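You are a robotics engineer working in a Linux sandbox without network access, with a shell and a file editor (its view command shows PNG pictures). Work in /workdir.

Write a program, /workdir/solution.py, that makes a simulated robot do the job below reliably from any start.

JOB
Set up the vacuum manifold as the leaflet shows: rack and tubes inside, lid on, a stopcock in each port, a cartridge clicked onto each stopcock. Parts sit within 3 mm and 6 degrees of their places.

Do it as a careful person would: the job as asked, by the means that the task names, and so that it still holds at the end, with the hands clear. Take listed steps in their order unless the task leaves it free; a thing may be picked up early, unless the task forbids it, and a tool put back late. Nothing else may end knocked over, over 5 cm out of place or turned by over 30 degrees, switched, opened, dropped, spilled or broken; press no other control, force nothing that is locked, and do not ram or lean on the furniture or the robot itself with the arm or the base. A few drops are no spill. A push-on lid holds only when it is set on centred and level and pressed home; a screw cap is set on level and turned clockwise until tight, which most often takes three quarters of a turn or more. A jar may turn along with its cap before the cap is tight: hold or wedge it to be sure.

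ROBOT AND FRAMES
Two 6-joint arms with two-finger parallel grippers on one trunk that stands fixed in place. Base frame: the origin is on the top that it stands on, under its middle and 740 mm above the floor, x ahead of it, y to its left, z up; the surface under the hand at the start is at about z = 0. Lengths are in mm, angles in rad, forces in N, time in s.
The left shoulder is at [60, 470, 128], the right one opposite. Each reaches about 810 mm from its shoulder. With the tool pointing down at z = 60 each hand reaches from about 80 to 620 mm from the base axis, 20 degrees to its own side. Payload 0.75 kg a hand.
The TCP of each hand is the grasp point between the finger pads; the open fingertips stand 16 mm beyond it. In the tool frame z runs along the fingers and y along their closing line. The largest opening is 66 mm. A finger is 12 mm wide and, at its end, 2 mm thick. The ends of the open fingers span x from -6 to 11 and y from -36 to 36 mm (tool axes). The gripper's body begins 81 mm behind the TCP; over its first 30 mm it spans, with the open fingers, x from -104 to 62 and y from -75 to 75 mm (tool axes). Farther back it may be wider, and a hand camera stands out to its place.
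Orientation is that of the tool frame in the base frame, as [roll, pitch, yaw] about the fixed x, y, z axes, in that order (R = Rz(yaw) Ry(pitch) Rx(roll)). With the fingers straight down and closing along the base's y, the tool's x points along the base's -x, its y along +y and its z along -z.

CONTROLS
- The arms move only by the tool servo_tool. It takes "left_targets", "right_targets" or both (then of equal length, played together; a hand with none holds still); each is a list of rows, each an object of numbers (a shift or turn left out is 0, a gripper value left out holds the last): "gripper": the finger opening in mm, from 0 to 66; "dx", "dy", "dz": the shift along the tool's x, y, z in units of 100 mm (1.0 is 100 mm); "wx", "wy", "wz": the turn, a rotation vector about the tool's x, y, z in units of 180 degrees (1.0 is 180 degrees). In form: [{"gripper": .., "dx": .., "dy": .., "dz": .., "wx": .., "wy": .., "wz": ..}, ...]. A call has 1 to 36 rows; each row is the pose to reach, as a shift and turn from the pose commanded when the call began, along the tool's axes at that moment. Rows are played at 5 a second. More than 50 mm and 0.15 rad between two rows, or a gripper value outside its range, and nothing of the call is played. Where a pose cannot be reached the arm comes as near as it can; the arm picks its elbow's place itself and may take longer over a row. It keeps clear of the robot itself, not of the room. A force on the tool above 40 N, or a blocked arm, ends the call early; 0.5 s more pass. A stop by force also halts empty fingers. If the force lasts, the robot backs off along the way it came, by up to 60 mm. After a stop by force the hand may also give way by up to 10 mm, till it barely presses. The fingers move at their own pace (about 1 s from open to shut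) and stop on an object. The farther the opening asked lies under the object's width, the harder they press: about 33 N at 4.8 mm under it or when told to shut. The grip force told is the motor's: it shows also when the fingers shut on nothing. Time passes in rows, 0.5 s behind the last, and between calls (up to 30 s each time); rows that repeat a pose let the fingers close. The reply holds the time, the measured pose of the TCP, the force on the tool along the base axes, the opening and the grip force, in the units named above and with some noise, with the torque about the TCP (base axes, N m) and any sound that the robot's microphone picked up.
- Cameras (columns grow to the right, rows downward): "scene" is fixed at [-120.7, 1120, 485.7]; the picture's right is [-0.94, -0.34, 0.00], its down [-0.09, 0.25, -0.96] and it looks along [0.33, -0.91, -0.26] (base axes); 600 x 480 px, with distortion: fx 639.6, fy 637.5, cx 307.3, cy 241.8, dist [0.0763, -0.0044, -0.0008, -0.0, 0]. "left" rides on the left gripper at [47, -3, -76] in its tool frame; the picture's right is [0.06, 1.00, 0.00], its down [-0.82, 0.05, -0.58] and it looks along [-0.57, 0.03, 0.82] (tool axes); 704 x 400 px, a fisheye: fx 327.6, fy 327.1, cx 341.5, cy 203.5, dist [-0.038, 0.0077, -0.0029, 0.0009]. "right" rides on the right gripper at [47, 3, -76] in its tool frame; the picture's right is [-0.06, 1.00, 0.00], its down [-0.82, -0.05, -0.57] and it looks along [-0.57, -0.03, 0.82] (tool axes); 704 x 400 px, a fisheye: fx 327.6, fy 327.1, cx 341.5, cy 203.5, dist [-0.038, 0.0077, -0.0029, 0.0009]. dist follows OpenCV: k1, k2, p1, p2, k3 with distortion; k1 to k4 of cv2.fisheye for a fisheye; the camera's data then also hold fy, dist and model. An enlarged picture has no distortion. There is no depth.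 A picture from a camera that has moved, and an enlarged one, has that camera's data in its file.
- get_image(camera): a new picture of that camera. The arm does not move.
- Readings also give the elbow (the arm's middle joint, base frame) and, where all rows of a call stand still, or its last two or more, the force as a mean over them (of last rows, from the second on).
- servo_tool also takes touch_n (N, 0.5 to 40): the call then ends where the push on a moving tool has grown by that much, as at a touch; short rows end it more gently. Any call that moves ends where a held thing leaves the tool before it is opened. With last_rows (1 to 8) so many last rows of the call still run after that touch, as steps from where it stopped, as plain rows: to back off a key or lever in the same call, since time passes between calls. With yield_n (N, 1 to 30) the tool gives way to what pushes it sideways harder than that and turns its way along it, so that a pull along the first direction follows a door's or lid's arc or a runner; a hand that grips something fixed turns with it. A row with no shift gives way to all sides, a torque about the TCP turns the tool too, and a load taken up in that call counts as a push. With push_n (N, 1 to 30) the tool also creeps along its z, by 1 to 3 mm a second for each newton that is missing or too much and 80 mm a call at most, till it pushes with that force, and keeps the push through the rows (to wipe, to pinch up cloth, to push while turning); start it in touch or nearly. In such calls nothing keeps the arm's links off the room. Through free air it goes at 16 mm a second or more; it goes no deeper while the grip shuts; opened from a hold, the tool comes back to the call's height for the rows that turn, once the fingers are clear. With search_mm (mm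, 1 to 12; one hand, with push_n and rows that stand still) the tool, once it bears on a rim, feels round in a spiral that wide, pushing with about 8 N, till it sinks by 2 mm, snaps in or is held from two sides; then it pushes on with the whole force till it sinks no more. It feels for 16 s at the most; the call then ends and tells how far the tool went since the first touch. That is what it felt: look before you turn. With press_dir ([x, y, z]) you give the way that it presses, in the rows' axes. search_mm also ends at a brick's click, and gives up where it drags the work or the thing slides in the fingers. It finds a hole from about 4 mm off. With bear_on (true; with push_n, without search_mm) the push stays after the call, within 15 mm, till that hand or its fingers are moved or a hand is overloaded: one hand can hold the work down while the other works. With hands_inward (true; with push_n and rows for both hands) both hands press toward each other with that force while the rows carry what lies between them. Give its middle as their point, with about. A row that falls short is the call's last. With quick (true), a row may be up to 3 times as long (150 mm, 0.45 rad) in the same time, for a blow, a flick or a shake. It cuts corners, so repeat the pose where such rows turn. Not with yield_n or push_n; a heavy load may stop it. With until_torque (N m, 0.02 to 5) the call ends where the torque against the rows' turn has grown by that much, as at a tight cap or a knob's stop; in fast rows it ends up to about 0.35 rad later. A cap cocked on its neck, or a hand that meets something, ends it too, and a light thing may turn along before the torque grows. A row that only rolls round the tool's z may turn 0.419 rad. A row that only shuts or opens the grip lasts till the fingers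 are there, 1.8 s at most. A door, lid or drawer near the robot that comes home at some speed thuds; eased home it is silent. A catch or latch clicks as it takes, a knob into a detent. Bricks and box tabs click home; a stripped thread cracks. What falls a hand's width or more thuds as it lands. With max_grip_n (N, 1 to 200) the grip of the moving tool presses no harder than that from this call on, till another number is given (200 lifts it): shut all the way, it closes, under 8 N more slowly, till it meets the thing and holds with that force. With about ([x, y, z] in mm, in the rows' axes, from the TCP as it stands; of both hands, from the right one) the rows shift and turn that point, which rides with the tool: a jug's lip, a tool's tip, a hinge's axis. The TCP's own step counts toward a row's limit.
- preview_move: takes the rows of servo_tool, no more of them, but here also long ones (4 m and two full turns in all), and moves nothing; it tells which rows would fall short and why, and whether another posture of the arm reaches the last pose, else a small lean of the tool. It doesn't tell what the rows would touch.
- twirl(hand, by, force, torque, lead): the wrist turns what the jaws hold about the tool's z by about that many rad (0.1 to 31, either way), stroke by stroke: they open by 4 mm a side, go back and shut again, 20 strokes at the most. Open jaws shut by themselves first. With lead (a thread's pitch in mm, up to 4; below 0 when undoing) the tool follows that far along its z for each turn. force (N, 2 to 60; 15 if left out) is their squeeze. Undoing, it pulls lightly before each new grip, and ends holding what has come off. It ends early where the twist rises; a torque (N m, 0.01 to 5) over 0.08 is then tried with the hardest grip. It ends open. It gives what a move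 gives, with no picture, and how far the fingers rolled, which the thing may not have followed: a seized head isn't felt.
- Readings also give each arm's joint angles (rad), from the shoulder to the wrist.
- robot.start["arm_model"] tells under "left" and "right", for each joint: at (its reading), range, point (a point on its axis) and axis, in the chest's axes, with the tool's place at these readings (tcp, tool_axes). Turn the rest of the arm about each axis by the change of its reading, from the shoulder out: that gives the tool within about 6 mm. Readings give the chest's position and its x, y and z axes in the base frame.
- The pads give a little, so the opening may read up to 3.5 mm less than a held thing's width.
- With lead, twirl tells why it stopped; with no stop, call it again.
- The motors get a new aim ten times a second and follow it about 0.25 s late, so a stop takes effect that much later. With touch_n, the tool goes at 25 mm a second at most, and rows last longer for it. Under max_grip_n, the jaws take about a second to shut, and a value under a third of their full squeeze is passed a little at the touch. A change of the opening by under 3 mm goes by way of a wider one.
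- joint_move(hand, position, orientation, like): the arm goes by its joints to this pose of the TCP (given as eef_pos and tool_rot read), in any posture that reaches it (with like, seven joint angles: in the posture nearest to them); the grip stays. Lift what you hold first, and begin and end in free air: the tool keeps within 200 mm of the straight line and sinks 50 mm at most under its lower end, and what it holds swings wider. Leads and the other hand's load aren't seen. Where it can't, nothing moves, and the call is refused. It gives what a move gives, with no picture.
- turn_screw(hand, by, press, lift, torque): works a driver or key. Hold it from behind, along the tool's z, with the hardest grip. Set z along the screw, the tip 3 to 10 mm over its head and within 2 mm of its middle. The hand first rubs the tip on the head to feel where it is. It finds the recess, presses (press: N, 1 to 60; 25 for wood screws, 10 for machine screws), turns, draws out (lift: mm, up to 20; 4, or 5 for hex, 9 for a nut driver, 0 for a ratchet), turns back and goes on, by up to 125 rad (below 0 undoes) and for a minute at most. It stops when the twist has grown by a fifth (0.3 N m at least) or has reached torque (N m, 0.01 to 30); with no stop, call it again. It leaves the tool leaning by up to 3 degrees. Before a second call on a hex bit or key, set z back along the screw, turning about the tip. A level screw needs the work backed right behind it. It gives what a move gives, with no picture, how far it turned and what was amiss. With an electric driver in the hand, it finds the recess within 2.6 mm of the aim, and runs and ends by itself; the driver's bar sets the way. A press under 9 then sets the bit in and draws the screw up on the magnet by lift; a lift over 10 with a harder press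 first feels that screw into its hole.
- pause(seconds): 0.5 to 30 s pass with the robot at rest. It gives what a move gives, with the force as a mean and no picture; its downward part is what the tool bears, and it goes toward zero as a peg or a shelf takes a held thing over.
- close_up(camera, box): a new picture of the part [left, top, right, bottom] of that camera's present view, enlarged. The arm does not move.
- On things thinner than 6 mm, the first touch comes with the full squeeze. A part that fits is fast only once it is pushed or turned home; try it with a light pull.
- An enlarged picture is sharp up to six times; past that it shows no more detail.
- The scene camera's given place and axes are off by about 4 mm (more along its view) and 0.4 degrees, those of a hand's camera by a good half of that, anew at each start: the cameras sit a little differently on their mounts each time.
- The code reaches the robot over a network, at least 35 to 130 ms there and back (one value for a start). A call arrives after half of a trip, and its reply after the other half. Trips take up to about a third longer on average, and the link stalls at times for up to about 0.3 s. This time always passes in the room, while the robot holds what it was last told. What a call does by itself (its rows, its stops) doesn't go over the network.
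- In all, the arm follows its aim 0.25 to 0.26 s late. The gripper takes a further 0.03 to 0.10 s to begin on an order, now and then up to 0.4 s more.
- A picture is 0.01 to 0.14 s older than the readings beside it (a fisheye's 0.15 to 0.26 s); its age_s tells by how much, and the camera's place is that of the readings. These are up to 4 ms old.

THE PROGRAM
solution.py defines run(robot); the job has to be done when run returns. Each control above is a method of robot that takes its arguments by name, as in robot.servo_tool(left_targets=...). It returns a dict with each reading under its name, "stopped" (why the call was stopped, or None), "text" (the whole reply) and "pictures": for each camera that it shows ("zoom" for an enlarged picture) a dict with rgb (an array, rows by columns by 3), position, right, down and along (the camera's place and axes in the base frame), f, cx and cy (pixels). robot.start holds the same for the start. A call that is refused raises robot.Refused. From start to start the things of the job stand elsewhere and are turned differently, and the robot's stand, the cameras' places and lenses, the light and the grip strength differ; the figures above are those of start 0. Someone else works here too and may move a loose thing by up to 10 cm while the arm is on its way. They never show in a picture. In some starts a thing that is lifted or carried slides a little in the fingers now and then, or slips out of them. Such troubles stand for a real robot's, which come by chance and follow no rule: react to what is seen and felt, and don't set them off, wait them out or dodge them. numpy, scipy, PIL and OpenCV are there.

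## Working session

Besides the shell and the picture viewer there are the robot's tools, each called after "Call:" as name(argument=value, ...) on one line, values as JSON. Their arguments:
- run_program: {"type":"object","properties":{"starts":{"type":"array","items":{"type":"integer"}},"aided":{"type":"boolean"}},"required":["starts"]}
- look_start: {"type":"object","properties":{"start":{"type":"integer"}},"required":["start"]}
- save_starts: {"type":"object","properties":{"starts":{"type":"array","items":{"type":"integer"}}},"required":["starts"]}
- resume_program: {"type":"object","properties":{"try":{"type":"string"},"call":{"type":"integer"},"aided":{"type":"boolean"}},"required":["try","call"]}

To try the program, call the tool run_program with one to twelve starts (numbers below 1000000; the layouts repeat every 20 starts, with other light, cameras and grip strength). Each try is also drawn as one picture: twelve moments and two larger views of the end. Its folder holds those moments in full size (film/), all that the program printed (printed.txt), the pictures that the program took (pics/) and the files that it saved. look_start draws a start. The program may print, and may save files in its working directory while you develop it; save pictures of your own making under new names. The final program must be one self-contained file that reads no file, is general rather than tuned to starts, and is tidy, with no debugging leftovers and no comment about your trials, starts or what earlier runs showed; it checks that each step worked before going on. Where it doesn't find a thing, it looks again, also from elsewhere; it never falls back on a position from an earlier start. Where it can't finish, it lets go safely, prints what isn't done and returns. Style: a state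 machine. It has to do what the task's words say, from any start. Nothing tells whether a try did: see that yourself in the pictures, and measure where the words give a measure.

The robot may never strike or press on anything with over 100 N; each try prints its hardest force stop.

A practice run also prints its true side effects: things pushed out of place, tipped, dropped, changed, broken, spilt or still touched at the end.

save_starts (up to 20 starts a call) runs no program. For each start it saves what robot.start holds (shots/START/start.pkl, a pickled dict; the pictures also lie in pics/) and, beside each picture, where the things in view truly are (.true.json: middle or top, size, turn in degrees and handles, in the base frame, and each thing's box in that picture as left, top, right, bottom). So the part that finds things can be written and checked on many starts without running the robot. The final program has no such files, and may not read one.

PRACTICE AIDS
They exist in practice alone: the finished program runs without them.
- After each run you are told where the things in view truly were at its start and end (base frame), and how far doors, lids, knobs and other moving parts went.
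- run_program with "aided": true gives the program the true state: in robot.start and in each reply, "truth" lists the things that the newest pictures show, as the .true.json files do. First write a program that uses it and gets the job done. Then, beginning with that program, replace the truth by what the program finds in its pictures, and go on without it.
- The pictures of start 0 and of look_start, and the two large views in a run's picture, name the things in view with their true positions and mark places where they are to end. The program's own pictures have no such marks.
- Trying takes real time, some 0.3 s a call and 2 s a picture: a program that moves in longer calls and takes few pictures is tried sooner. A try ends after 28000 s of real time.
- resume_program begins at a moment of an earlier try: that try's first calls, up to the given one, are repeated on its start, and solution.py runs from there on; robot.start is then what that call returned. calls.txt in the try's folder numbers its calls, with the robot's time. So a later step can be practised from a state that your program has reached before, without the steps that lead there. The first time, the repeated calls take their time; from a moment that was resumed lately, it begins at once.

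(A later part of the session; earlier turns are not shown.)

```bash
cd /workdir; cat src/f_world.py src/h_eye.py
```

```text
# ---------------------------------------------------------------- what is where

MARKS = {'stopcock': ('red', 45, ((0, 6, 18), (0, -10, 18))), 'cartridge': ('green', 170, ((0, 0, 60),))}  # mm2, places
ROUGH = {'tube tray': 3, 'parts tray': 2, 'leaflet': 12}  # how much less exact these models are
DOTS = np.array([(u + scale * x, v - .27 * scale * x, 0, red) for x in SLOTS for u, v, scale, red in (  # on the leaflet
    (54.5, 194, .335, 1), (-151, 79, .326, 1), (-48.5, 80, .262, 1), (-48.5, 92.5, .262, -1), (53, 109, .33, -1))])
MISLEADING = {  # the known things that are masked in a search
    'tube tray': ('parts tray', 'tank', 'leaflet'), 'parts tray': ('tube tray', 'tank', 'leaflet'),
    'tank': ('tube tray', 'parts tray', 'leaflet'), 'rack': ('lid', 'leaflet'),
    'lid': ('rack', 'tank', 'leaflet'), 'tube': ('tube', 'cartridge', 'leaflet')}
ALIKE = {  # other poses in which a thing looks much the same
    'tube': [pose(90 * Z, np.pi * X)], 'tube tray': [turned(Z, np.pi)], 'parts tray': [turned(Z, np.pi)],
    'rack': pose([30 * X, -30 * X]), 'lid': pose([30 * X, -30 * X]), 'tank': []}
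NOZZLE = np.array([-86, -55, 30])  # on the tank
COUNTS = {**dict.fromkeys(BIG, 1), 'tube': 6, 'stopcock': 6, 'cartridge': 6}
ON_TABLE = Block((-60, -680, -10), (800, 590, 100))
HIGH, LOW = 300, 110  # how high things not yet found may be: at first, and once the big ones are known
WALLS = {0: 520, -90: 585}  # the bearings of the walls, in degrees, and how near they can be
Hint = namedtuple('Hint', 'kind at eye')


def meet(eye, rays, height):
    """Where falling sight lines come to that height."""
    return eye + rays * ((height - eye[2]) / np.minimum(rays[..., 2], -.01))[..., None]


@lru_cache(None)
def wall(bearing, distance):
    return Block((distance, -2000, 0), (2000, 2000, 2000), on=turned(Z, bearing * DEG))


def resting(kind, n):
    """Random poses over the origin in which a small part stands or lies, on the table or on something low."""
    spin, yaw = RANDOM.uniform(-np.pi, np.pi, (2, n))
    stands = RANDOM.random(n) < (.1 if kind in ROUND else .25)
    tilt = np.where(stands, 0, RANDOM.normal(90, RANDOM.choice([6, 15, 30], n))) * DEG
    T = turned(Z, yaw) @ turned(Y, tilt) @ turned(Z, spin)
    corners = np.concatenate([solid.corners for solid in SHAPES[kind]])
    T[:, 2, 3] = RANDOM.choice([0, 0, 0, 4, 4, 11, 18, 32], n) - (T[:, 2, :3] @ corners.T).min(1)
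    return T


def resolution(thing, M):
    """The covariance of what one picture cannot tell about a pose in the camera's frame."""
    size, distance, ray = thing.box.size, norm(M[:3, 3]), unit(M[:3, 3])
    R = spread(.08 + distance / 1800, 14 / size + distance / 5000)
    R[:3, :3] += np.outer(ray, ray) * (distance * (.1 / size + .002)) ** 2
    return R * ROUGH.get(thing.kind, 1) ** 2


class World:
    """The filter's covariance P, the things found so far, and hints: where colours suggest a small part."""

    def __init__(self):
        self.P, self.nodes, self.things, self.hints = np.zeros((0, 0)), [], [], []
        self.table = Node(self, None, np.eye(4), spread(0, 0))
        self.clutter = HIGH
        self.strayed = {}  # where a thing of that kind was when it went missing
        self.seams = {bearing: [] for bearing in WALLS}  # how far away each wall was seen to meet the table top

    def walls(self):
        """A wall that has not been seen is taken to be right behind the things."""
        corners, out = [thing.corners for thing in self.things if thing.kind in BIG and not thing.parent], []
        for bearing, seams in self.seams.items():
            behind = np.max(np.reshape(corners, (-1, 3)) @ turned(Z, bearing * DEG)[:3, 0], initial=WALLS[bearing])
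            seams = [seam for seam in seams if seam > behind - 15]
            out.append(wall(bearing, int(np.median(seams[-3:]) - 10 if seams else behind)))
        return out

    def all(self, kind):
        return [thing for thing in self.things if thing.kind == kind]

    def the(self, kind):
        return next(iter(self.all(kind)), None)

    def add(self, kind, parent, local, doubt):
        self.things.append(Thing(self, kind, parent, local, doubt))
        return self.things[-1]

    def missing(self, kind):
        return len(self.all(kind)) < COUNTS[kind] or (kind in BIG and kind in self.strayed)

    def lose(self, thing):
        """A small part is forgotten; a big one keeps what is on it, and stays in the way till it is found again."""
        self.strayed[thing.kind], thing.seat = thing.middle, None
        if thing.kind not in BIG:
            self.things.remove(thing)
        elif isinstance(thing.parent, Arm):
            thing.reset(None, pose(thing.pose[:3, 3] * (1, 1, 0), heading(thing.pose[:3, 0]) * Z), spread(30, 10))

    def forget(self):
        """What a false find has put into the filter cannot be taken out again, so all is to be found anew."""
        self.things, self.hints, self.strayed = [], [], {}
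        for node in self.nodes:
            node.reset(node.parent, *node.first)

    def hidden(self, eye, points, but=None):
        """Which of these points the known things hide from the eye."""
        out = first_hit(POLE, eye, points) < 1
        for thing in self.things:
            back = inverse(thing.pose)
            start, ends = place(back, eye), carry(back, points)
            near = np.flatnonzero(thing.box.hit(start, ends - start, 0) < 1)
            if len(near) and thing is not but:
                out[near] |= first_hit(thing.solids, start, ends[near], -.2) < 1 - 1.5 / norm(ends[near] - start)
        return out

    def edges(self, picture, kind, but=None):
        """A function from a pose in the camera's frame to the edges that would show."""
        C = picture.arm.lens.pose

        def visible(M):
            found = outline(SHAPES[kind], inverse(M)[:3, 3], max(5 * norm(M[:3, 3]) / picture.f, .4))
            keep = found[0][:, 2] > -2 if kind == 'fingertips' else ~self.hidden(C[:3, 3], carry(C @ M, found[0]), but)
            return [column[keep] for column in found]
        return visible

    def share(self, picture, kind, M, but=None):
        """How much of the outline shows."""
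        C, points = picture.arm.lens.pose, outline(SHAPES[kind], inverse(M)[:3, 3], bounds(kind).size / 20)[0]
        shows = picture.shows(picture.pixels(carry(M, points))) & (carry(M, points)[:, 2] > 20)
        return np.mean(shows & ~self.hidden(C[:3, 3], carry(C @ M, points), but)) if shows.any() else 0.

    def showing(self, picture, thing):
        return self.share(picture, thing.kind, thing.seen_from(picture.arm.lens)[0], thing)

    def locate(self, picture, thing, extra, searches):
        """The best fit within what is known of the thing's pose, widened by extra."""
        M0, S = thing.expected(picture.arm.lens)
        S, edges, pixel = S + extra, self.edges(picture, thing.kind, thing), norm(M0[:3, 3]) / picture.f
        doubt = np.sqrt(np.trace(S[:2, :2]) + np.trace(S[3:, 3:]) * (thing.box.size / 4) ** 2)
        S = S + resolution(thing, M0)
        fit = Fit(picture, edges, M0, M0, S, (int(np.clip(2 * doubt / pixel, 5, 14)), 5, 3))
        for _ in range(searches):
            if doubt < 3 * pixel or fit.matched > .78:
                break
            blurs = np.geomspace(np.clip(doubt / 2, 2 * pixel, thing.box.size / 10), max(1.5 * pixel, .4), 4)
            start = picture.sift(thing.kind, nudged(M0, scatter(S, 400)), S / 4, blurs)[0]
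            fit = max(fit, Fit(picture, edges, start, M0, S, (7, 4, 3)), key=lambda f: f.merit)
        return fit

    def track(self, picture, thing, searches=1, loose=True):
        """Refits a known thing, allowing a loose one to have shifted. True: seen, False: gone, None: out of sight."""
        lens, share = picture.arm.lens, self.showing(picture, thing)
        if share < (.02 if thing.kind in BIG and (searches > 1 or thing.kind not in ROUGH) else .25):
            return None
        fit, shifted = self.locate(picture, thing, 0, min(searches, 2)), False
        if fit.count < 25:
            return None
        extra = thing.leeway()
        if loose and share > .3 and not (fit.sound() and (searches == 1 or fit.matched > .72)):
            axes = twice(thing.seen_from(lens)[0] @ inverse(thing.local))
            other = self.locate(picture, thing, axes @ extra @ axes.T, searches)
            shifted = other.sound() and other.matched > .62 and (other.merit > 1.15 * fit.merit or not fit.sound())
        if shifted:
            fit = other
            thing.blur(extra)
        if fit.sound():
            thing.observe(lens, fit.M, fit.H, fit.pull, resolution(thing, fit.M))
        return True if fit.sound() else False if share > .25 else None

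    def update(self, picture, chief=(), reach=250, kinds=COUNTS):
        """Refits the chief things and the near ones, the most telling first, and spots new ones; returns those seen."""
        def telling(thing):
            return thing.parent is picture.arm, self.showing(picture, thing) * thing.box.size / ROUGH.get(thing.kind, 1)

        seen, eye = [], picture.arm.lens.pose[None, :3, 3]
        kinds = set(kinds) - ({'rack', 'tube'} if any(lid.seat for lid in self.all('lid')) else set())
        near = [thing for thing in self.things
                if thing in chief or (thing.kind in kinds and thing.distance(eye) < reach)]
        for thing in sorted(near, key=telling, reverse=True):
            found = self.track(picture, thing, 4 if thing in chief else 1)
            if found:
                seen.append(thing)
            thing.misses = 0 if found else thing.misses + (found is False)
        return seen + self.spot(picture)

    def propose(self, picture, kind, poses, doubt, blurs):
        """The best fit that a search among these poses in the room leads to."""
        C, S = picture.arm.lens.expected(None)
        best = picture.sift(kind, inverse(C) @ poses, twice(C).T @ doubt @ twice(C), blurs)[0]
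        moved = lever((C @ best)[:3, 3] - C[:3, 3])
        S = twice(C).T @ (4 * doubt + moved @ S @ moved.T) @ twice(C)
        fits = [Fit(picture, self.edges(picture, kind, self.the(kind) if kind in BIG else None), M, M, S, (8, 5, 3))
                for M in best @ np.array([np.eye(4), *ALIKE[kind]])]
        return max(fits, key=lambda fit: fit.merit)

    def discover(self, picture):
        """Searches the picture for the missing things that have no coloured mark."""
        back, free = inverse(picture.arm.lens.pose), picture.free
        for kind in filter(self.missing, (*BIG[:-1], 'tube')):
            for thing in self.things:
                if thing.kind in MISLEADING[kind] and not (thing.kind in BIG and self.missing(thing.kind)):
                    picture.free = picture.free & np.isinf(picture.depths(thing.solids[:3], back @ thing.pose, 2))
            places = self.places(picture, kind)
            if len(places) > 500:
                (self.find_tube if kind == 'tube' else self.find_upright)(picture, kind, places)
            picture.free = free
        if self.missing('leaflet'):
            self.find_leaflet(picture)
        for bearing in WALLS:
            self.find_seam(picture, bearing)

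    def places(self, picture, kind):
        """Random places on the table that the picture shows, most of them near where such a thing went missing."""
        C, pixels = picture.arm.lens.pose, RANDOM.uniform(0, picture.free.shape[::-1], (16000, 2))
        places = meet(C[:3, 3], picture.rays(pixels) @ C[:3, :3].T, 0)
        if kind in self.strayed:
            places[:10000] = RANDOM.normal(self.strayed[kind], 70, (10000, 3)) * (1, 1, 0)
        return places[picture.shows(picture.pixels(carry(inverse(C), places))) & (ON_TABLE.distance(places) < 0)]

    def find_upright(self, picture, kind, places):
        poses = pose(places, np.outer(RANDOM.uniform(-np.pi, np.pi, len(places)), Z))
        if kind == 'tank':  # its brass nozzle is a yellow speck, even through the glass
            C, rays = picture.arm.lens.pose, picture.specks(2, .05, 25)[1]
            if not len(rays):
                return
            poses[:, :3, 3] = meet(C[:3, 3], RANDOM.choice(rays, len(poses)) @ C[:3, :3].T, NOZZLE[2])
            poses = poses @ pose(-NOZZLE)
        fit = self.propose(picture, kind, poses, spread((10, 10, 5), (1.5, 1.5, 6)), (12, 12, 8, 5, 3, 2))
        if 'tray' in kind:
            other = 'tube tray' if kind == 'parts tray' else 'parts tray'
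            rival = self.propose(picture, other, np.array([picture.arm.lens.pose @ fit.M]), spread(2, .3), (2, 2))
            kind, fit = max((kind, fit), (other, rival), key=lambda pair: pair[1].merit)
        share = self.share(picture, kind, fit.M, self.the(kind))
        if fit.sound() and fit.matched > .68 and share > (.5 if kind == 'tank' else .65) and self.missing(kind):
            self.adopt(picture, kind, fit)

    def holes(self, kind, table):
        """The poses that such a part has in its seats, or in its stations."""
        name, spots, _ = table[kind]
        return [owner.pose @ pose(spot) for owner in self.all(name) for spot in spots]

    def find_tube(self, picture, kind, places):
        if kind not in self.strayed:
            return
        poses = resting(kind, len(places))
        poses[:, :2, 3] = places[:, :2] - 45 * poses[:, :2, 2]
        holes = np.array(self.holes(kind, SEATS) + self.holes(kind, STATIONS))
        for poses, doubt, blurs in ((holes, spread(1, 1), (2, 1.5, 1)), (poses, spread(5, 5), (5, 5, 3, 2, 1.3))):
            fit = self.propose(picture, kind, poses, doubt, blurs)
            if fit.sound() and fit.matched > .7 and self.share(picture, kind, fit.M) > .3:
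                return self.enter(picture, kind, fit)

    def find_leaflet(self, picture):
        """Its edges are faint, but its drawings show rows of red handles and green bands."""
        C, dots = picture.arm.lens.pose, carry(LEAN, DOTS[:, :3])
        tint, rays = picture.specks(1, .06, 80)
        rays, turns = rays @ C[:3, :3].T, turned(Z, np.arange(0, 360, 4) * DEG)
        poses = np.concatenate([pose(meet(C[:3, 3], rays, dot[2]))[:, None] @ turns @ pose(-dot)
                                for dot in dots[10:13]])
        poses = poses[ON_TABLE.distance(poses[:, 0, :3, 3]) < 30].reshape(-1, 4, 4)
        if not len(poses):
            return
        for reach in (6, 4, 2, 1, 0):
            at = picture.pixels(carry(inverse(C) @ poses, dots))
            score = (np.tanh(sample(tint, at)[..., 1] * DOTS[:, 3] / .06) * picture.shows(at)).sum(1)
            best = poses[np.argsort(-score)[:20]]
            steps = scatter(spread(reach, (reach / 5, reach / 5, reach / 3)), (60, len(best)))
            poses = np.r_[best, nudged(best, steps).reshape(-1, 4, 4)]
        if score.max() > max(19, .8 * picture.shows(at[score.argmax()]).sum()):
            M = inverse(C) @ best[0]
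            S = twice(C).T @ loosely('leaflet', best[0], 6, 2) @ twice(C)
            fit = Fit(picture, self.edges(picture, 'leaflet'), M, M, S, (8, 5, 3))
            if fit.matched > .45:
                self.adopt(picture, 'leaflet', fit)

    def find_seam(self, picture, bearing):
        """A wall meets the table top in a dark line."""
        C, distances = picture.arm.lens.pose, np.arange(WALLS[bearing] - 12, 1000, 2)
        points = carry(turned(Z, bearing * DEG), grid(distances, np.arange(-560 * (not bearing), 600, 20), [0]))
        at = picture.pixels(carry(inverse(C), points))
        shows = picture.shows(at) & ~self.hidden(C[:3, 3], points)
        light = np.where(shows, np.log(sample(picture.levels[0], at)[:, 0] + 15), np.nan).reshape(len(distances), -1)
        darker = np.tanh((np.minimum(light[:-12], light[12:]) - light[6:-6]) / .15)
        score = np.nansum(darker, 1) / (np.isfinite(darker).sum(1) + 4)
        if score.max() > .6:
            self.seams[bearing].append(distances[6 + score.argmax()])

    def adopt(self, picture, kind, fit):
        """Adds a big thing, on the table or on the tray under it."""
        lens = picture.arm.lens
        W = lens.pose @ fit.M
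        raised = kind in ('rack', 'lid')
        level = pose((*W[:2, 3], 2 * raised), heading(W[:3, 0]) * Z)
        thing = self.the(kind) or self.add(kind, None, level, 0)
        thing.reset(None, level, spread((30, 30, .2 + 2 * raised), (.05 + .5 * raised,) * 2 + (20,)))
        thing.observe(lens, fit.M, fit.H, fit.pull, resolution(thing, fit.M))
        self.strayed.pop(kind, None)
        thing.misses = 0
        for at in STATIONS['tube'][1] if kind == 'tube tray' and not self.all('tube') else ():
            self.add('tube', thing, pose(at), spread((1, 1, .5), (1, 1, 0)))

    def explains(self, eye, ray, kind):
        """Whether a patch of that kind's colour on this sight line may be on a known thing."""
        for thing in self.things:
            back = inverse(thing.pose)
            if thing.kind == kind and (thing.parent or not thing.misses):
                miss = norm(np.cross(carry(thing.pose, MARKS[kind][2]) - eye, ray)).min()
                if miss < 8 + norm(thing.middle - eye) / 60:
                    return True
            elif thing.kind == 'leaflet' or thing.kind == 'tank':
                solid = thing.solids[0 if thing.kind == 'leaflet' else -2]
                if np.isfinite(solid.hit(place(back, eye), ray[None] @ back[:3, :3].T, -2)):
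                    return True
        return False

    def spot(self, picture):
        """Makes small parts of the unexplained coloured patches that show sharply enough, and hints of the rest."""
        lens, found = picture.arm.lens, []
        eye, back = lens.pose[:3, 3], inverse(lens.pose)
        self.hints = [hint for hint in self.hints
                      if not picture.shows(picture.pixels(place(back, hint.at))) or self.hidden(eye, hint.at[None])[0]]
        for kind, (paint, area, marks) in MARKS.items():
            for ray, size in sorted(picture.blobs(paint), key=lambda blob: -blob[1])[:40]:
                ray = back[:3, :3].T @ ray
                at = meet(eye, ray, np.array([15, 45]))
                at = at[int(self.hidden(eye, at[:1])[0])]
                sized = .15 < size * norm(at - eye) ** 2 / area < 4
                if ON_TABLE.distance(at[None]) > 0 or not sized or self.explains(eye, ray, kind):
                    continue
                part = self.identify(picture, kind, ray) if norm(at - eye) / picture.f < .42 else None
                if part:
                    found.append(part)
                elif all(hint.kind != kind or norm(hint.at - at) > 15 for hint in self.hints):
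                    self.hints.append(Hint(kind, at, eye))
        self.hints = [hint for hint in self.hints if not self.explains(hint.eye, unit(hint.at - hint.eye), hint.kind)]
        return found

    def identify(self, picture, kind, ray):
        """The small part whose coloured mark lies on this sight line, if its shape fits there."""
        C, marks = picture.arm.lens.pose, MARKS[kind][2]

        def telling(poses, most):  # seen end on, a round part is only circles, which fit too much
            return poses[(np.abs(poses[:, :3, 2] @ (ray @ C[:3, :3])) < most) | (kind not in ROUND)]

        poses = resting(kind, 4000)
        at = carry(poses, marks)[np.arange(4000), np.arange(4000) % len(marks)]
        poses[:, :3, 3] += meet(C[:3, 3], ray, at[:, 2]) - at
        poses = telling(inverse(C) @ poses, .88)
        ups = (C @ poses)[:, 2, :3] * (kind not in ROUND, kind not in ROUND, 1.2)
        sorts, guesses = np.c_[ups, -ups[:, :2]].argmax(1), []  # by the side that is up
        keep = 60 // len(set(sorts))
        for sort in set(sorts):
            rough = picture.sift(kind, poses[sorts == sort], spread((1.2, 1.2, 5), 6), (2, 2, 1.4, 1),
                                 marks[0], .15, keep)
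            for flip in pose(marks[0]) @ turned(Y, [0, np.pi]) @ pose(np.negative(marks[0])):
                fine = picture.sift(kind, rough[:3 * keep] @ flip, spread((.4, .4, 3), 3.5), (1, 1, .7, .5),
                                    marks[0], 1, keep)
                guesses += list(telling(fine, .93)[:1])
        guesses = list(picture.sift(kind, np.array(guesses), None, (.5,))[:3]) if guesses else []
        for T in self.holes(kind, STATIONS) * (kind in ROUND):
            miss = meet(C[:3, 3], ray, place(T, marks[0])[2]) - place(T, marks[0])
            if norm(miss) < 16:
                poses = inverse(C) @ nudged(T, scatter(spread(3, 1), 300) + np.r_[miss / 2, 0 * Z])
                guesses.append(picture.sift(kind, poses, spread(1, 1), (1.4, 1, .7, .5), marks[0], .3)[0])
        fits = [Fit(picture, self.edges(picture, kind), M, M, loosely(kind, M, 5, 8), (7, 4, 3)) for M in guesses]
        fit = max(fits, key=lambda fit: fit.merit * (1 + .08 * (C @ fit.M)[2, 2] * (kind not in ROUND)), default=None)
        if fit and fit.sound() and self.share(picture, kind, fit.M) > .55:
            return self.enter(picture, kind, fit)
        return None

    def enter(self, picture, kind, fit):
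        """Adds a small part, or takes the fit for a known one that is about there."""
        lens = picture.arm.lens
        W = lens.pose @ fit.M
        near = [old for old in self.all(kind)
                if norm(old.middle - place(W, old.box.corners.mean(0))) < (20 if old.misses else 7)]
        thing = near[0] if near else self.add(kind, None, W, 0)
        local = inverse(thing.parent.pose) @ W if thing.parent else W
        thing.reset(thing.parent, local, loosely(kind, local, 30, 30))
        thing.observe(lens, fit.M, fit.H, fit.pull, resolution(thing, fit.M))
        thing.misses = 0
        return thing


# ---------------------------------------------------------------- going about and looking

class Hands:
    """Both arms, of which one works at a time."""

    def __init__(self, robot):
        self.world = World()
        self.arms = [Arm(self.world, robot, side) for side in SHOULDERS]
        self.examined, self.restarts = [], 0
        self.cells = grid(np.arange(0, 780, 35), np.arange(-605, 500, 35), [15])
        self.likely = np.exp(-((self.cells[:, 0] - 330) / 500) ** 2 - ((self.cells[:, 1] + 50) / 600) ** 2)
        self.unseen = self.likely.copy()

    def park(self, arm):
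        q = joints(arm.side, pose((300, SHOULDERS[arm.side][1], 330)) @ pointing(0, 0))
        if norm(arm.q - q) > .1:
            self.go(arm, [q], False)

    def go(self, arm, goals, alone=True):
        """Takes the arm to the first of these joint angles that it finds a way to."""
        if alone:
            self.park(next(other for other in self.arms if other is not arm))
        arm.affirm()
        for care, q in itertools.product((1, .6, .3), goals):
            path = route(arm, q, care) if np.isfinite(q).all() else None
            if path is not None:
                arm.follow(path)
                return arm.affirm()
        raise Trouble(f'no clear way for the {arm.side} arm')

    def sight(self, arm, q, points, near=560):
        """How well each point would show from these joint angles, from 0 to 1; it should be that near."""
        T = frames(arm.side, q)[6]
        C = T @ arm.lens.local
        seen = carry(inverse(C), points)
        field = arm.extent / 2 - (60, 15) if arm.held else arm.extent[1] / 2 - 15
        shows = (np.abs(arm.fisheye(seen) - arm.extent / 2) < field).all(1) & (seen[:, 2] > 60)
        in_front = [(T, jaws(arm.gap if arm.held else OPEN), -4)]
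        if arm.held:
            in_front.append((T @ arm.held.local, arm.held.solids, 0))
        for W, solids, shrink in in_front:
            shows &= first_hit(solids, place(inverse(W), C[:3, 3]), carry(inverse(W), points), shrink) > 1
        shows[shows] = ~self.world.hidden(C[:3, 3], points[shows], arm.held)
        return shows * np.clip(1.3 * unit(C[:3, 3] - points)[:, 2], 0, 1) * np.minimum(near / norm(seen), 1) ** 2

    def visit(self, targets, distance, worth):
        """Goes to the view of one of the targets that is worth most for the way to it."""
        options = []
        for arm in [arm for arm in self.arms if arm.held] or self.arms:
            q = viewpoints(arm, targets[RANDOM.integers(len(targets), size=500)], distance,
                           RANDOM.uniform(-np.pi, np.pi, 500), RANDOM.uniform(-55, 35, 500) * DEG, 22 * DEG)
            options += [(worth(arm, q) / (8 + norm(q - arm.q)), arm, q) for q in q[:30] if norm(q - arm.q) > .3]
        if not options:
            raise Trouble('no view can be reached')
        options.sort(key=lambda option: -option[0])
        arm = options[0][1]
        self.go(arm, [q for _, other, q in options if other is arm][:3])
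        if not arm.held and arm.gap < OPEN - 5:
            arm.grip(OPEN)
        return arm

    def view(self, points, distance):
        """A picture of the points from about that far."""
        arm = self.visit(points.mean(0)[None], distance, lambda arm, q: self.sight(arm, q, points, distance).sum())
        return arm.close_up(points, 45)

    def glance(self, arm, T, points):
        """Goes to a place near the tool pose T from which the points show past what the hand holds."""
        steps = scatter(spread((50, 50, 20), 12), 300) + np.r_[35 * Z, 0 * Z]
        q = joints(arm.side, nudged(T, steps * (1.6 if arm.held.kind in BIG else 1)))
        q = q[within(q) & (norm(q - arm.q) > .3)]
        q = q[clearance(arm, q, arm.gap, load=arm.held)[:, 0] > 14][:60] if len(q) else q
        home = joints(arm.side, T)
        self.go(arm, sorted(q, key=lambda q: -self.sight(arm, q, points, 220).sum() / (2 + norm(q - home)))[:3])

    def survey(self):
        """Looks from high up at what has been seen least."""
        targets = self.cells[RANDOM.choice(len(self.cells), 100, p=self.unseen / self.unseen.sum())]
        distance = RANDOM.uniform(*(480, 520) if self.world.clutter > LOW else (330, 480))
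        arm = self.visit(targets, distance, lambda arm, q: self.unseen @ self.sight(arm, q, self.cells))
        self.unseen += .002 * self.likely - .8 * self.unseen * self.sight(arm, arm.q, self.cells)
        self.scan(arm)

    def scan(self, arm):
        """Searches all that the camera has in view."""
        picture = arm.close_up([place(arm.lens.pose, Z)], 200)
        self.world.update(picture, (), 900, [kind for kind in BIG if not self.world.missing(kind)])
        for thing in self.world.things:
            if thing.kind in BIG and thing.misses > 1 and not (thing.seat or self.world.missing(thing.kind)):
                self.lose(thing)
        if self.world.strayed and self.world.clutter > LOW and self.restarts < 2:
            self.world.forget()
            self.unseen, self.restarts = self.likely.copy(), self.restarts + 1
        self.world.discover(picture)

    def lose(self, thing):
        """The next surveys are to look first round where it was."""
        self.unseen += 2 * np.exp(-(norm(self.cells[:, :2] - thing.middle[:2]) / 110) ** 2)
        self.examined.clear()
        self.world.lose(thing)

    def review(self, part):
        """Looks at a part from a new side; unless it is down in its seat, it is lost if it does not show."""
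        picture = self.view(carry(part.pose, part.box.corners * 1.3), 240)
        if part not in self.world.update(picture, [part], 400) and not part.settled:
            self.lose(part)

    def visits(self, hint):
        return [old for old in self.examined if old.kind == hint.kind and norm(old.at - hint.at) < 35]

    def examine(self, hint):
        """Enlarges a hint from a new, slanting side, and the others that show well from there."""
        world = self.world
        points = np.array([hint.at] + [other.at for other in world.hints])
        stale = unit([Z] + [old.eye - old.at for old in self.visits(hint)])

        def worth(arm, q):
            sight, eye = self.sight(arm, q, points, 300), place(frames(arm.side, q)[6], arm.mount[:3, 3])
            return sight[0] * (3 + sight.sum()) * min(norm(stale - unit(eye - hint.at)).min(), .55)

        self.examined.append(hint)
        arm = self.visit(points[:1], 280, worth)
        self.examined[-1] = hint._replace(eye=arm.lens.pose[:3, 3])
        for other in [hint] + world.hints:
            if any(other is left for left in world.hints) and self.sight(arm, arm.q, other.at[None], 300)[0] > .45:
                world.update(arm.close_up([other.at], 75), (), 380)
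```

```bash
cd /workdir; cat src/i_grasp.py src/e_arm.py
```

```text
# ---------------------------------------------------------------- grasps and seats

Move = namedtuple('Move', 'cost arm part grip width opening seat goal')
Grip = namedtuple('Grip', 'width spots tilts cost on turns', defaults=(0, np.eye(4), True))
ANY_TILT = range(0, 170, 15)
GRIPS = {  # spots: the gripped point's height, and how far the fingertips reach past it; turns: it fits at any spin
    'rack': [Grip(13.6, [(84, 9)], (0, 15, 28, 40)), Grip(15.6, [(84, 9)], (0, 15, 28, 40), 1, turned(Z, 90 * DEG))],
    'lid': [Grip(32, [(30, 9), (32, 6)], (0, 15, 28, 40)), Grip(16, [(37, 4)], (0, 15), 2, turned(Z, 90 * DEG))],
    'tube': [Grip(16, [(80, 9), (80, 3)], (0, 15, 30, 45, 60))],
    'stopcock': [Grip(12.4, [(29, 11), (32, 5.5), (31, 3), (31, 1.5)], (0, 15, 30, 45, 60, 75))],
    'cartridge': [Grip(15.6, [(48, 9), (48, 5.5), (48, 3), (36, 9)], (35, 45, 55, 65, 78))]}
RESCUES = {  # good enough to take a part out of a tight place
    'tube': [Grip(16, grid((10, 45, 80), (2, 5.5)), ANY_TILT)],
    'stopcock': [Grip(12.4, grid((28, 32, 36), (1.5, 4)), ANY_TILT), Grip(5.8, grid((1, 4), (1.5, 4)), ANY_TILT, 2),
                 Grip(36.9, grid([0], (2, 5.5)), [0], 1, pose(18.4 * Z, 90 * DEG * X)),
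                 *(Grip(21.4, grid([18], (2, 5.5)), ANY_TILT, 1, pose(-3.2 * Y, yaw * Z), False)
                   for yaw in (0, np.pi))],
    'cartridge': [Grip(15.6, grid((11, 26, 42, 60), (2, 5.5)), ANY_TILT), Grip(4.3, grid([1], (1.5, 4)), ANY_TILT, 3)]}
Manner = namedtuple('Manner', 'grips spare slant room')  # spare: how much wider than the part the fingers open
USUAL = Manner(GRIPS, 10, .4, .6), Manner(GRIPS, 5, .4, .6)
DARING = Manner(RESCUES, 7, .5, .6), Manner(RESCUES, 4, .6, -1), Manner(RESCUES, 3, .7, -3)
FREEDOM = {'rack': (1, 1, 0, 0, 0, 1), 'stopcock': (0, 0, 0, 0, 0, 1), 'cartridge': (0, 0, 0, 0, 0, 1)}
SUNK = {'rack': 7, 'tube': 4.5, 'lid': 4.5, 'stopcock': 2.6, 'cartridge': 2.6}  # seen any higher, it hangs
BACK, HOVER = 70, 18  # how far from the grasp, and how far over the seat's mouth, the hand first looks


class Seat:
    """A place for a part on its owner; a final one is where the leaflet shows it."""

    def __init__(self, owner, local, depth, final):
        self.owner, self.local, self.depth, self.final = owner, local, depth, final

    @property
    def pose(self):
        return self.owner.pose @ self.local


def spins(kind):
    """The turns about its own axis at which a part is tried."""
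    return turned(Z, np.arange(0, 360, 180 if kind in BIG else 10) * DEG)


def grips(kind, W, grip):
    """Tool poses in the part's frame, by sort and spin, with their costs; W is the part's pose."""
    height, reach, tilt = np.array([(*spot, tilt * DEG) for spot in grip.spots
                                    for tilt in np.union1d(grip.tilts, np.negative(grip.tilts))]).T[..., None]
    level = turned(Z, heading(W[2]) * (W[2, 2] < .9 and grip.turns))  # on a lying part the fingers close level
    G = (level @ spins(kind) @ grip.on @ pose(height[..., None] * Z) @ pointing(0, tilt)
         @ pose((reach[..., None] - 16) * Z - 3 * X))
    corners = [solid.corners for solid in SHAPES[kind]]
    middles = [(ends + np.roll(ends, 8, 0)) / 2 for ends in corners]
    points = carry(inverse(G), np.concatenate(corners + middles)).reshape(-1, 3)
    swept = fingers(grip.width + .2, 64, (-27, 0, 23, 36), (-3, 0, 10, 12))
    touch = np.min([finger.distance(points - 1.5 * Z) for finger in swept], 0).reshape(*G.shape[:2], -1).min(2) < 0
    touch[:, 1:] |= not grip.turns
    return G, np.where(touch, np.inf, grip.cost + 8 / (reach + 1) + np.minimum(np.abs(tilt), 1.4) ** 2)


def strain(arm, T, rise, gap, part, cost, least=.6):
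    """Adds to the cost how awkward each tool pose is; the arm has to reach it, above it and behind it."""
    q = joints(arm.side, T)
    above, behind = joints(arm.side, pose(rise * Z) @ T), joints(arm.side, T @ pose(-45 * Z))
    ok = np.isfinite(cost) & within(q) & within(above) & within(behind)
    out = np.full(cost.shape, np.inf)
    if ok.any():
        room = clearance(arm, q[ok], gap, (part,))[:, 0]
        margin = np.minimum(q[ok] - LOWEST, HIGHEST - q[ok])
        out[ok] = (cost[ok] + np.where(room > least, 6 / np.clip(room, .6, 8) + 5 * np.maximum(.6 - room, 0), np.inf)
                   + 4 * np.maximum(.35 - margin, 0).sum(1))
    return out


def passable(arm, T, shift, gap, part, least=.6):
    """Whether the tool can go straight from T by that shift."""
    q = joints(arm.side, pose(np.linspace(0, shift, 9)) @ T)
    smooth = within(q).all() and np.abs(np.diff(q, axis=0)).max() < .4
    return smooth and clearance(arm, q, gap, (part,))[:, 0].min() > least - .3


def placings(arm, part, G, width, seat, cost):
    """The tool poses at the seat for these grips, with their costs; a slanting view shows both tip and seat."""
    T = seat.pose @ G
    sight = unit(place(T, 16 * Z) - place(T, arm.mount[:3, 3]))
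    unseen = place(inverse(G), 0 * Z)[..., 0] > 30
    cost = cost + 6 * (norm(sight[..., :2]) - .5) ** 2 + 3 * unseen
    return T, strain(arm, T, seat.depth + HOVER, width + 6, part, cost)


def insertable(arm, T, width, part, seat):
    return passable(arm, T, (seat.depth + HOVER) * Z, width, part) and passable(arm, T, -45 * T[:3, 2], width + 6, part)


def any_spin(part, seat):
    """Whether the part may sit there at any of its spins."""
    return not (seat.final and part.kind == 'stopcock')


def lift_of(part):
    return max(part.seat.depth + 12 if part.seat else 0, 45)


def picks(arm, part, W, rise, manner, whim):
    """The width, tool poses and costs of each grip on the part at pose W; whim lets chance into the costs."""
    for grip in manner.grips.get(part.kind, ()):
        G, cost = grips(part.kind, W, grip)
        slant = np.abs((W @ G)[..., 2, 1]) * (W[2, 2] < .9)
        usable = (slant < manner.slant) & ((W @ G)[..., 2, 2] < 0)
        cost = np.where(usable, cost + 8 * slant + whim * RANDOM.random(cost.shape), np.inf)
        yield grip.width, G, strain(arm, W @ G, rise, grip.width + manner.spare, part, cost, manner.room)


def holds(arm, part, manner, whim):
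    """Moves that grip a seated part, to set it right where it is."""
    for width, G, costs in picks(arm, part, part.pose, 0, manner, whim):
        for index in zip(*np.unravel_index(np.argsort(costs, None)[:8], costs.shape)):
            T, opening = part.pose @ G[index], width + manner.spare
            if np.isfinite(costs[index]) and passable(arm, T, -BACK * T[:3, 2], opening, part, manner.room):
                yield Move(costs[index], arm, part, G[index], width, opening, part.seat, home(part, part.seat))


def plan(arm, part, W, seats, manner, whim):
    """The arm's best move of the part from pose W to each seat that it can take it to."""
    options, spare = list(picks(arm, part, W, lift_of(part), manner, whim)), manner.spare
    for seat in seats:
        moves = []
        for width, G, pick in options:
            free, usable = any_spin(part, seat), np.isfinite(pick)
            T, put = placings(arm, part, G, width, seat, np.where(usable | (free & usable.any(1)[:, None]), 0, np.inf))
            for _ in range(25):
                total = pick + (put.min(1, keepdims=True) if free else put)
                i, j = np.unravel_index(total.argmin(), total.shape)
                k, start = put[i].argmin() if free else j, W @ G[i, j]
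                if not np.isfinite(total[i, j]):
                    break
                if not (passable(arm, start, -BACK * start[:3, 2], width + spare, part, manner.room)
                        and passable(arm, start, lift_of(part) * Z, width, part, manner.room)):
                    pick[i, j] = np.inf
                elif not insertable(arm, T[i, k], width, part, seat):
                    put[i, k] = np.inf
                else:
                    goal = seat.local @ G[i, k] @ inverse(G[i, j])
                    moves.append(Move(total[i, j], arm, part, G[i, j], width, width + spare, seat, goal))
                    break
        if moves:
            yield min(moves, key=lambda move: move.cost)


def replan(move, seats):
    """The move as it can be finished with the part as it now sits in the fingers, or None."""
    arm, part = move.arm, move.part
    for seat in seats:
        G = spins(part.kind)[:None if any_spin(part, seat) else 1] @ inverse(part.local)
        T, cost = placings(arm, part, G, move.width, seat, .3 * norm(joints(arm.side, seat.pose @ G) - arm.q))
        for k in np.argsort(cost)[:12]:
            if np.isfinite(cost[k]) and insertable(arm, T[k], move.width, part, seat):
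                return move._replace(seat=seat, goal=seat.local @ G[k] @ part.local)
    return None


def home(part, seat):
    """The rightly seated pose on the seat's owner that is nearest to the part's; a clicked one rights its owner too."""
    spin = heading((inverse(seat.local) @ part.seen_from(seat.owner)[0])[:3, 0])
    spin = np.pi * round(spin / np.pi) if part.kind in BIG else spin * any_spin(part, seat)
    righted = inverse(seat.owner.local) @ seat.owner.seat.local if part.clicked and seat.owner.seat else np.eye(4)
    return righted @ seat.local @ turned(Z, spin)


def offset(part, seat, down):
    """The step, in its owner's axes, from the part to its home; if it is down, only where it has play."""
    step = between(part.seen_from(seat.owner)[0], home(part, seat))
    return step * FREEDOM.get(part.kind, 0) if down else step


def misfit(part, seat, down):
    """How far the part is off its seat, as a share of the 3 mm and 6 degrees allowed; a rack's ends count too."""
    step, points = offset(part, seat, down), part.box.corners.mean(0) + np.outer(SLOTS, X) * (part.kind == 'rack')
    return max(norm(step[:3] + np.cross(step[3:], points)).max() / 3, norm(step[3:]) / (6 * DEG))


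def sunk(part, seat):
    """Whether the part is down in its seat all round."""
    bottom = carry(inverse(seat.pose) @ part.pose, part.box.corners[::2])
    return bottom[:, 2].max() < (SUNK[part.kind] if seat.final else seat.depth * .6)


class Planner:
    """Knows the seats, and chooses what goes where."""

    def __init__(self, world, arms):
        self.world, self.arms, self.places, self.shifted, self.whim = world, arms, {}, [], 0

    def seats(self, kind, table=SEATS):
        """All seats for that kind, or all its stations."""
        name, spots, depth = table.get(kind, (None, (), 0))
        owners = [owner for owner in self.world.all(name) if name not in SEATS or (owner.seat and owner.seat.final)]
        for owner in owners:
            turn = np.pi * (name == 'lid' and owner.local[0, 0] < 0) * Z  # the handles go to the tank's front
            self.places.setdefault((owner, kind), [Seat(owner, pose(at, turn), depth, table is SEATS) for at in spots])
        return [seat for owner in owners for seat in self.places[owner, kind]]

    def free(self, kind, table=SEATS):
        return [seat for seat in self.seats(kind, table) if all(part.seat is not seat for part in self.world.things)]

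    def take_stock(self):
        """Notes which parts have left their seats, which are down in them, and which stand in a station."""
        for part in self.world.things:
            seat = part.seat
            if seat and (seat.owner not in self.world.things or norm(offset(part, seat, part.settled)[:2]) > 9):
                part.seat, part.clicked, part.settled = None, False, False
            elif seat and seat.final and not part.settled and part.kind != 'cartridge' and sunk(part, seat):
                part.settle(home(part, seat))
            if not part.seat:
                stations = self.free(part.kind, STATIONS)
                part.seat = next((seat for seat in stations if misfit(part, seat, False) < 3), None)

    def spots(self, part):
        """Open places on the table to put the part down, those between the arms first; a small one is laid."""
        rest = pose(.5 * Z) if part.kind in BIG else pose((-part.box.size / 2, 0, 9.5), 90 * DEG * Y)
        places, yaws = RANDOM.uniform((80, -400, 0), (600, 400, 0), (600, 3)), RANDOM.uniform(-np.pi, np.pi, 600)
        T = pose(places, np.outer(yaws, Z)) @ rest
        points = carry(T, lattice(part.box)).reshape(-1, 3)
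        room = np.min([solid.distance(points) for solid in ROOM[1:] + self.world.walls()] + [
            thing.distance(points) for thing in self.world.things if thing is not part], 0).reshape(len(T), -1).min(1)
        order = np.argsort(np.abs(T[:, 1, 3]) / 4 - np.minimum(room, 80) + RANDOM.uniform(0, 60, len(T)))
        return [Seat(self.world.table, T[i], 0, False) for i in order[room[order] > 22][:20]]

    def moves(self, part, seats, W=None, manners=USUAL):
        """The best move to each of the seats that can be reached, the cheapest first."""
        for manner in manners:
            moves = [move for arm in self.arms
                     for move in plan(arm, part, part.pose if W is None else W, seats, manner, self.whim)]
            if moves:
                break
        return sorted(moves, key=lambda move: move.cost)

    def righting(self, part):
        for manner in (*USUAL, Manner(GRIPS, 4, .4, -1)):
            moves = [move for arm in self.arms for move in holds(arm, part, manner, self.whim)]
            if moves:
                return min(moves, key=lambda move: move.cost)
        return None

    def relay(self, part, seat):
        """A move to a place from which the part can go on to the seat."""
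        for places in self.free(part.kind, STATIONS), self.spots(part) * (part.kind != 'tube'):
            for move in self.moves(part, places)[:8]:
                if self.moves(part, [seat], move.seat.owner.pose @ move.goal):
                    return move
        for other in self.world.all('tube') * (part.kind == 'tube'):  # a seated tube moves on and leaves its hole
            if other.seat and other.seat.final and other not in self.shifted:
                for move in self.moves(other, [seat]):
                    self.shifted.append(other)
                    return move
        return None

    def next_move(self, kind):
        """Pairs the loose parts with the free seats, and begins with the hardest pair."""
        seats = self.free(kind)
        loose = [part for part in self.world.all(kind) if not (part.seat and part.seat.final)]
        direct = {(part, move.seat): move for part in loose for move in self.moves(part, seats)[::-1]}
        costs = np.array([[direct[part, seat].cost if (part, seat) in direct else 99 for seat in seats]
                          for part in loose])

        def hardness(pair):
            move = direct.get(pair)
            return move.cost + norm(move.seat.pose[:3, 3] - SHOULDERS[move.arm.side]) / 20 if move else 999

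        pairs = [(loose[i], seats[j]) for i, j in zip(*linear_sum_assignment(costs))]
        for pair in sorted(pairs, key=hardness, reverse=True):
            move = direct.get(pair) or self.relay(*pair)
            if move:
                return move
        for part in RANDOM.permutation(loose):
            for move in (self.moves(part, self.free(kind, STATIONS) * (not part.seat))
                         or self.moves(part, self.spots(part)[:6], None, USUAL + DARING)):
                return move
        return None


# ---------------------------------------------------------------- an arm with its camera

SLACK = np.array([4.5, 2.4, 2.8, 2.6, 1, 4.1]) / 1000  # friction: how far each joint trails its command, unloaded
SIGNS = {'left': (-1, 1, 1, -1, 1, -1), 'right': 1}  # of the joint readings
STIFFNESS = np.array([75, 240, 227, 50, 80, 30]) * 1000  # N mm / rad


def dense(side, path, shift, turn):
    """The joint path with its steps cut up so that none moves the tool by more than that."""
    out = [path[0]]
    for a, b in zip(path, path[1:]):
        T = frames(side, np.linspace(a, b, 9))[6]
        size = max(np.max(norm(between(A, B).reshape(2, 3)) / (shift, turn)) for A, B in zip(T, T[1:]))
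        out += list(np.linspace(a, b, int(8.3 * size) + 2)[1:])
    return np.array(out)


def sag(side, q):
    """How far each joint's command has to lie off it to bear the arm's own weight."""
    F = frames(side, q)
    lumps = (F[2, :3, 3], 1, 2), (F[3, :3, 3], .8, 3), (place(F[6], (-10, 0, -120)), .9, 6)
    moment = sum(mass * np.cross(at - F[:6, :3, 3], Z) * (np.arange(6) < borne)[:, None] for at, mass, borne in lumps)
    return np.einsum('nij,nj,ni->n', F[:6, :3, :3], AXES, moment) * (0, 2, 2, 11, 6.5, 0) * 1e-5


def camera_pose(data):
    T = pose(data['position'])
    u, _, v = np.linalg.svd(np.c_[data['right'], data['down'], data['along']])
    T[:3, :3] = u @ v
    return T


class JointErrors(Node):
    """Six numbers in the filter, one for each joint reading."""

    def __init__(self, world, degrees):
        super().__init__(world, None, np.zeros(6), np.diag((np.array(degrees) * DEG) ** 2))

    def correct(self, step):
        self.local = self.local + step


class Arm(JointErrors):
    """A joint reading is off by a constant, and by a wave over the joint's turn."""

    def __init__(self, world, robot, side):
        super().__init__(world, (.9, .4, .4, 2, 1.3, 2.7))
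        self.waves = {wave: JointErrors(world, (.3, .25, .25, .5, .5, .4)) for wave in (np.sin, np.cos)}
        self.robot, self.side, self.held, self.clicked = robot, side, None, False
        self.note(robot.start)
        self.optics = {key: robot.start['pictures'][side][key] for key in ('f', 'fy', 'cx', 'cy', 'dist')}
        self.extent = np.array(robot.start['pictures'][side]['rgb'].shape[1::-1])
        self.mount = inverse(frames(side, self.reading)[6]) @ camera_pose(robot.start['pictures'][side])
        self.lens = Node(world, self, self.mount, spread(2.5, .3))
        self.tips = Thing(world, 'fingertips', self, np.eye(4), spread(.3, .2))
        self.trim = np.zeros(6)  # what is added to the commands
        self.push = np.zeros(3)  # the force that the hand is to exert
        self.guess()

    def error(self, reading):
        return self.local + sum(wave(reading) * height.local for wave, height in self.waves.items())

    @property
    def q(self):
        return self.reading + self.error(self.reading)

    @property
    def pose(self):
        return frames(self.side, self.q)[6]

    def slope(self):
        J = np.zeros((6, len(self.world.P)))
        J[:, self.rows] = jacobian(self.side, self.q)
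        for wave, height in self.waves.items():
            J[:, height.rows] = J[:, self.rows] * wave(self.reading)
        return J

    def note(self, reply):
        self.angles = [float(angle) for angle in reply[self.side + '_joint angles']]
        T = frames(self.side, np.delete(self.angles, 2) * SIGNS[self.side])[6]
        T[:3, 3] = reply[self.side + '_eef_pos']
        self.reading = joints(self.side, T)
        self.gap = reply[self.side + '_finger_gap']
        self.clicked |= 'snap' in reply['text'] or 'click' in reply['text']

    def guess(self):
        """Rows count from the last command; at first, and after a stop, that is known only by where the arm hangs."""
        self.command, self.doubtful = self.reading + sag(self.side, self.reading), True

    def affirm(self):
        """In free air, gives the command outright if it is in doubt; rows that fall short change it unannounced."""
        T, sent = frames(self.side, np.array([self.reading + sag(self.side, self.reading), self.command]))[6]
        if self.doubtful or norm(between(T, sent) * np.repeat([1, 200], 3)) > 9:
            self.guess()
            angles = np.array([heading(T[2, [2, 1]]), -np.arcsin(T[2, 0]), heading(T[:2, 0])])
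            with suppress(self.robot.Refused):
                self.note(self.robot.joint_move(
                    hand=self.side, position=T[:3, 3].tolist(), orientation=angles.tolist(), like=self.angles))
                self.doubtful = False

    def play(self, commands, gap=None, pace=1., **options):
        """Runs through these joint commands; a stop is Trouble."""
        commands = dense(self.side, [self.command, *commands], 45 * pace, .14 * pace)[1:]
        for chunk in np.array_split(commands, -(-len(commands) // 36)):
            poses = inverse(frames(self.side, self.command)[6]) @ frames(self.side, chunk)[6]
            steps = [between(np.eye(4), T) / np.repeat([100, np.pi], 3) for T in poses]
            rows = [dict(zip(('dx', 'dy', 'dz', 'wx', 'wy', 'wz'), step.tolist())) for step in steps]
            if gap is not None:
                rows[0]['gripper'] = float(gap)
            reply = self.robot.servo_tool(**{self.side + '_targets': rows}, **options)
            self.note(reply)
            self.command = chunk[-1]
            if reply['stopped']:
                self.guess()
                raise Trouble(f"the {self.side} arm stopped: {reply['stopped']}")

    def grip(self, gap):
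        self.play([self.command] * 2, gap)

    def lead(self, reading, way):
        """The command that brings the joints to this reading when they move that way."""
        droop = sag(self.side, reading) + self.push @ jacobian(self.side, reading)[:3] / STIFFNESS
        return reading + droop + self.trim + way * (SLACK + .5 * np.abs(droop))

    def follow(self, path, learn=0., **options):
        """Takes the true joints along the path, and learns that share of how far they fall short."""
        path = np.array([self.q, *path])
        path = path - self.error(path - self.error(path))
        self.blur(np.diag(np.abs(np.diff(path, axis=0)).sum(0) * 1e-3 ** 2))
        ways = np.clip(np.diff(path, axis=0) / 1e-4, -1, 1)
        commands = [self.lead(reading, way) for reading, way in zip(path[1:], ways)]
        self.play(commands + [commands[-1]] * 2 + [self.lead(path[-1], 0)], **options)
        self.trim = .98 * self.trim + learn * np.abs(ways[-1]) * np.clip(path[-1] - self.reading, -.004, .004)

    def glide(self, T, step=2., learn=.15, **options):
        """Takes the tool straight to that pose, step mm a row."""
        whole = between(self.pose, T)
        rows = int(max(norm(whole[:3]), 200 * norm(whole[3:]), 12) / step) + 1
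        path = np.unwrap(joints(self.side, nudged(self.pose, np.linspace(0, whole, rows + 1))), axis=0)
        if np.abs(np.diff(path, axis=0)).max() > .5:
            raise Trouble(f'the {self.side} arm cannot go straight there')
        self.follow(np.clip(path[1:], LOWEST - .1, HIGHEST + .04), learn, **options)

    def back_off(self, gap):
        """Opens the fingers that far and draws them back."""
        if abs(self.gap - gap) > 2:
            self.grip(gap)
        self.glide(self.pose @ pose(-45 * Z), 4)

    def press(self, force):
        """Presses down with this force on what the hand touches."""
        extra = -force * jacobian(self.side, self.reading)[2] / STIFFNESS
        self.play([self.command + share * extra for share in (*np.linspace(0, 1, int(force / 2) + 2)[1:], 1, 1)])

    def ease(self):
        """Lets up, so that the hand stays where it is."""
        rest = self.lead(self.reading, 0)
        self.play([(self.command + rest) / 2, rest])

    def fisheye(self, points):
        """Where points in the camera's frame show in its whole picture."""
        angle = np.arctan2(norm(points[..., :2]), points[..., 2])
        angle = angle * np.polyval(np.r_[self.optics['dist'][::-1], 1], angle ** 2)
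        return (unit(points[..., :2]) * angle[..., None] * (self.optics['f'], self.optics['fy'])
                + (self.optics['cx'], self.optics['cy']))

    def close_up(self, points, margin=0.):
        """A picture round these points of the room, with the fingers masked."""
        at = self.fisheye(carry(inverse(self.lens.pose), points))
        low, high = np.clip(at.min(0) - margin, 0, self.extent), np.clip(at.max(0) + margin, 0, self.extent)
        half = np.clip((high - low).max() / 2, 45, self.extent[1] / 2)
        middle = np.clip((low + high) / 2, half, self.extent - half)
        box = [int(edge) for edge in np.r_[middle - half, middle + half]]
        return self.develop(self.robot.close_up(camera=self.side, box=box)['pictures']['zoom'])

    def develop(self, data):
        self.reading = joints(self.side, camera_pose(data) @ inverse(self.mount))
        picture = Picture(data, self)
        if self.gap > OPEN - 1.5 and self.tips.expected(self.lens)[1][0, 0] > .2 ** 2:
            self.world.track(picture, self.tips, loose=False)
        doubt = np.sqrt(self.lens.expected(self)[1][0, 0])
        hand = picture.depths(jaws(self.gap), inverse(self.lens.local), .3 + 2 * doubt)
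        load = picture.depths(self.held.solids, self.held.seen_from(self.lens)[0], 2) if self.held else np.inf
        picture.apart &= np.isinf(hand)
        picture.free &= hand >= load
        return picture
```

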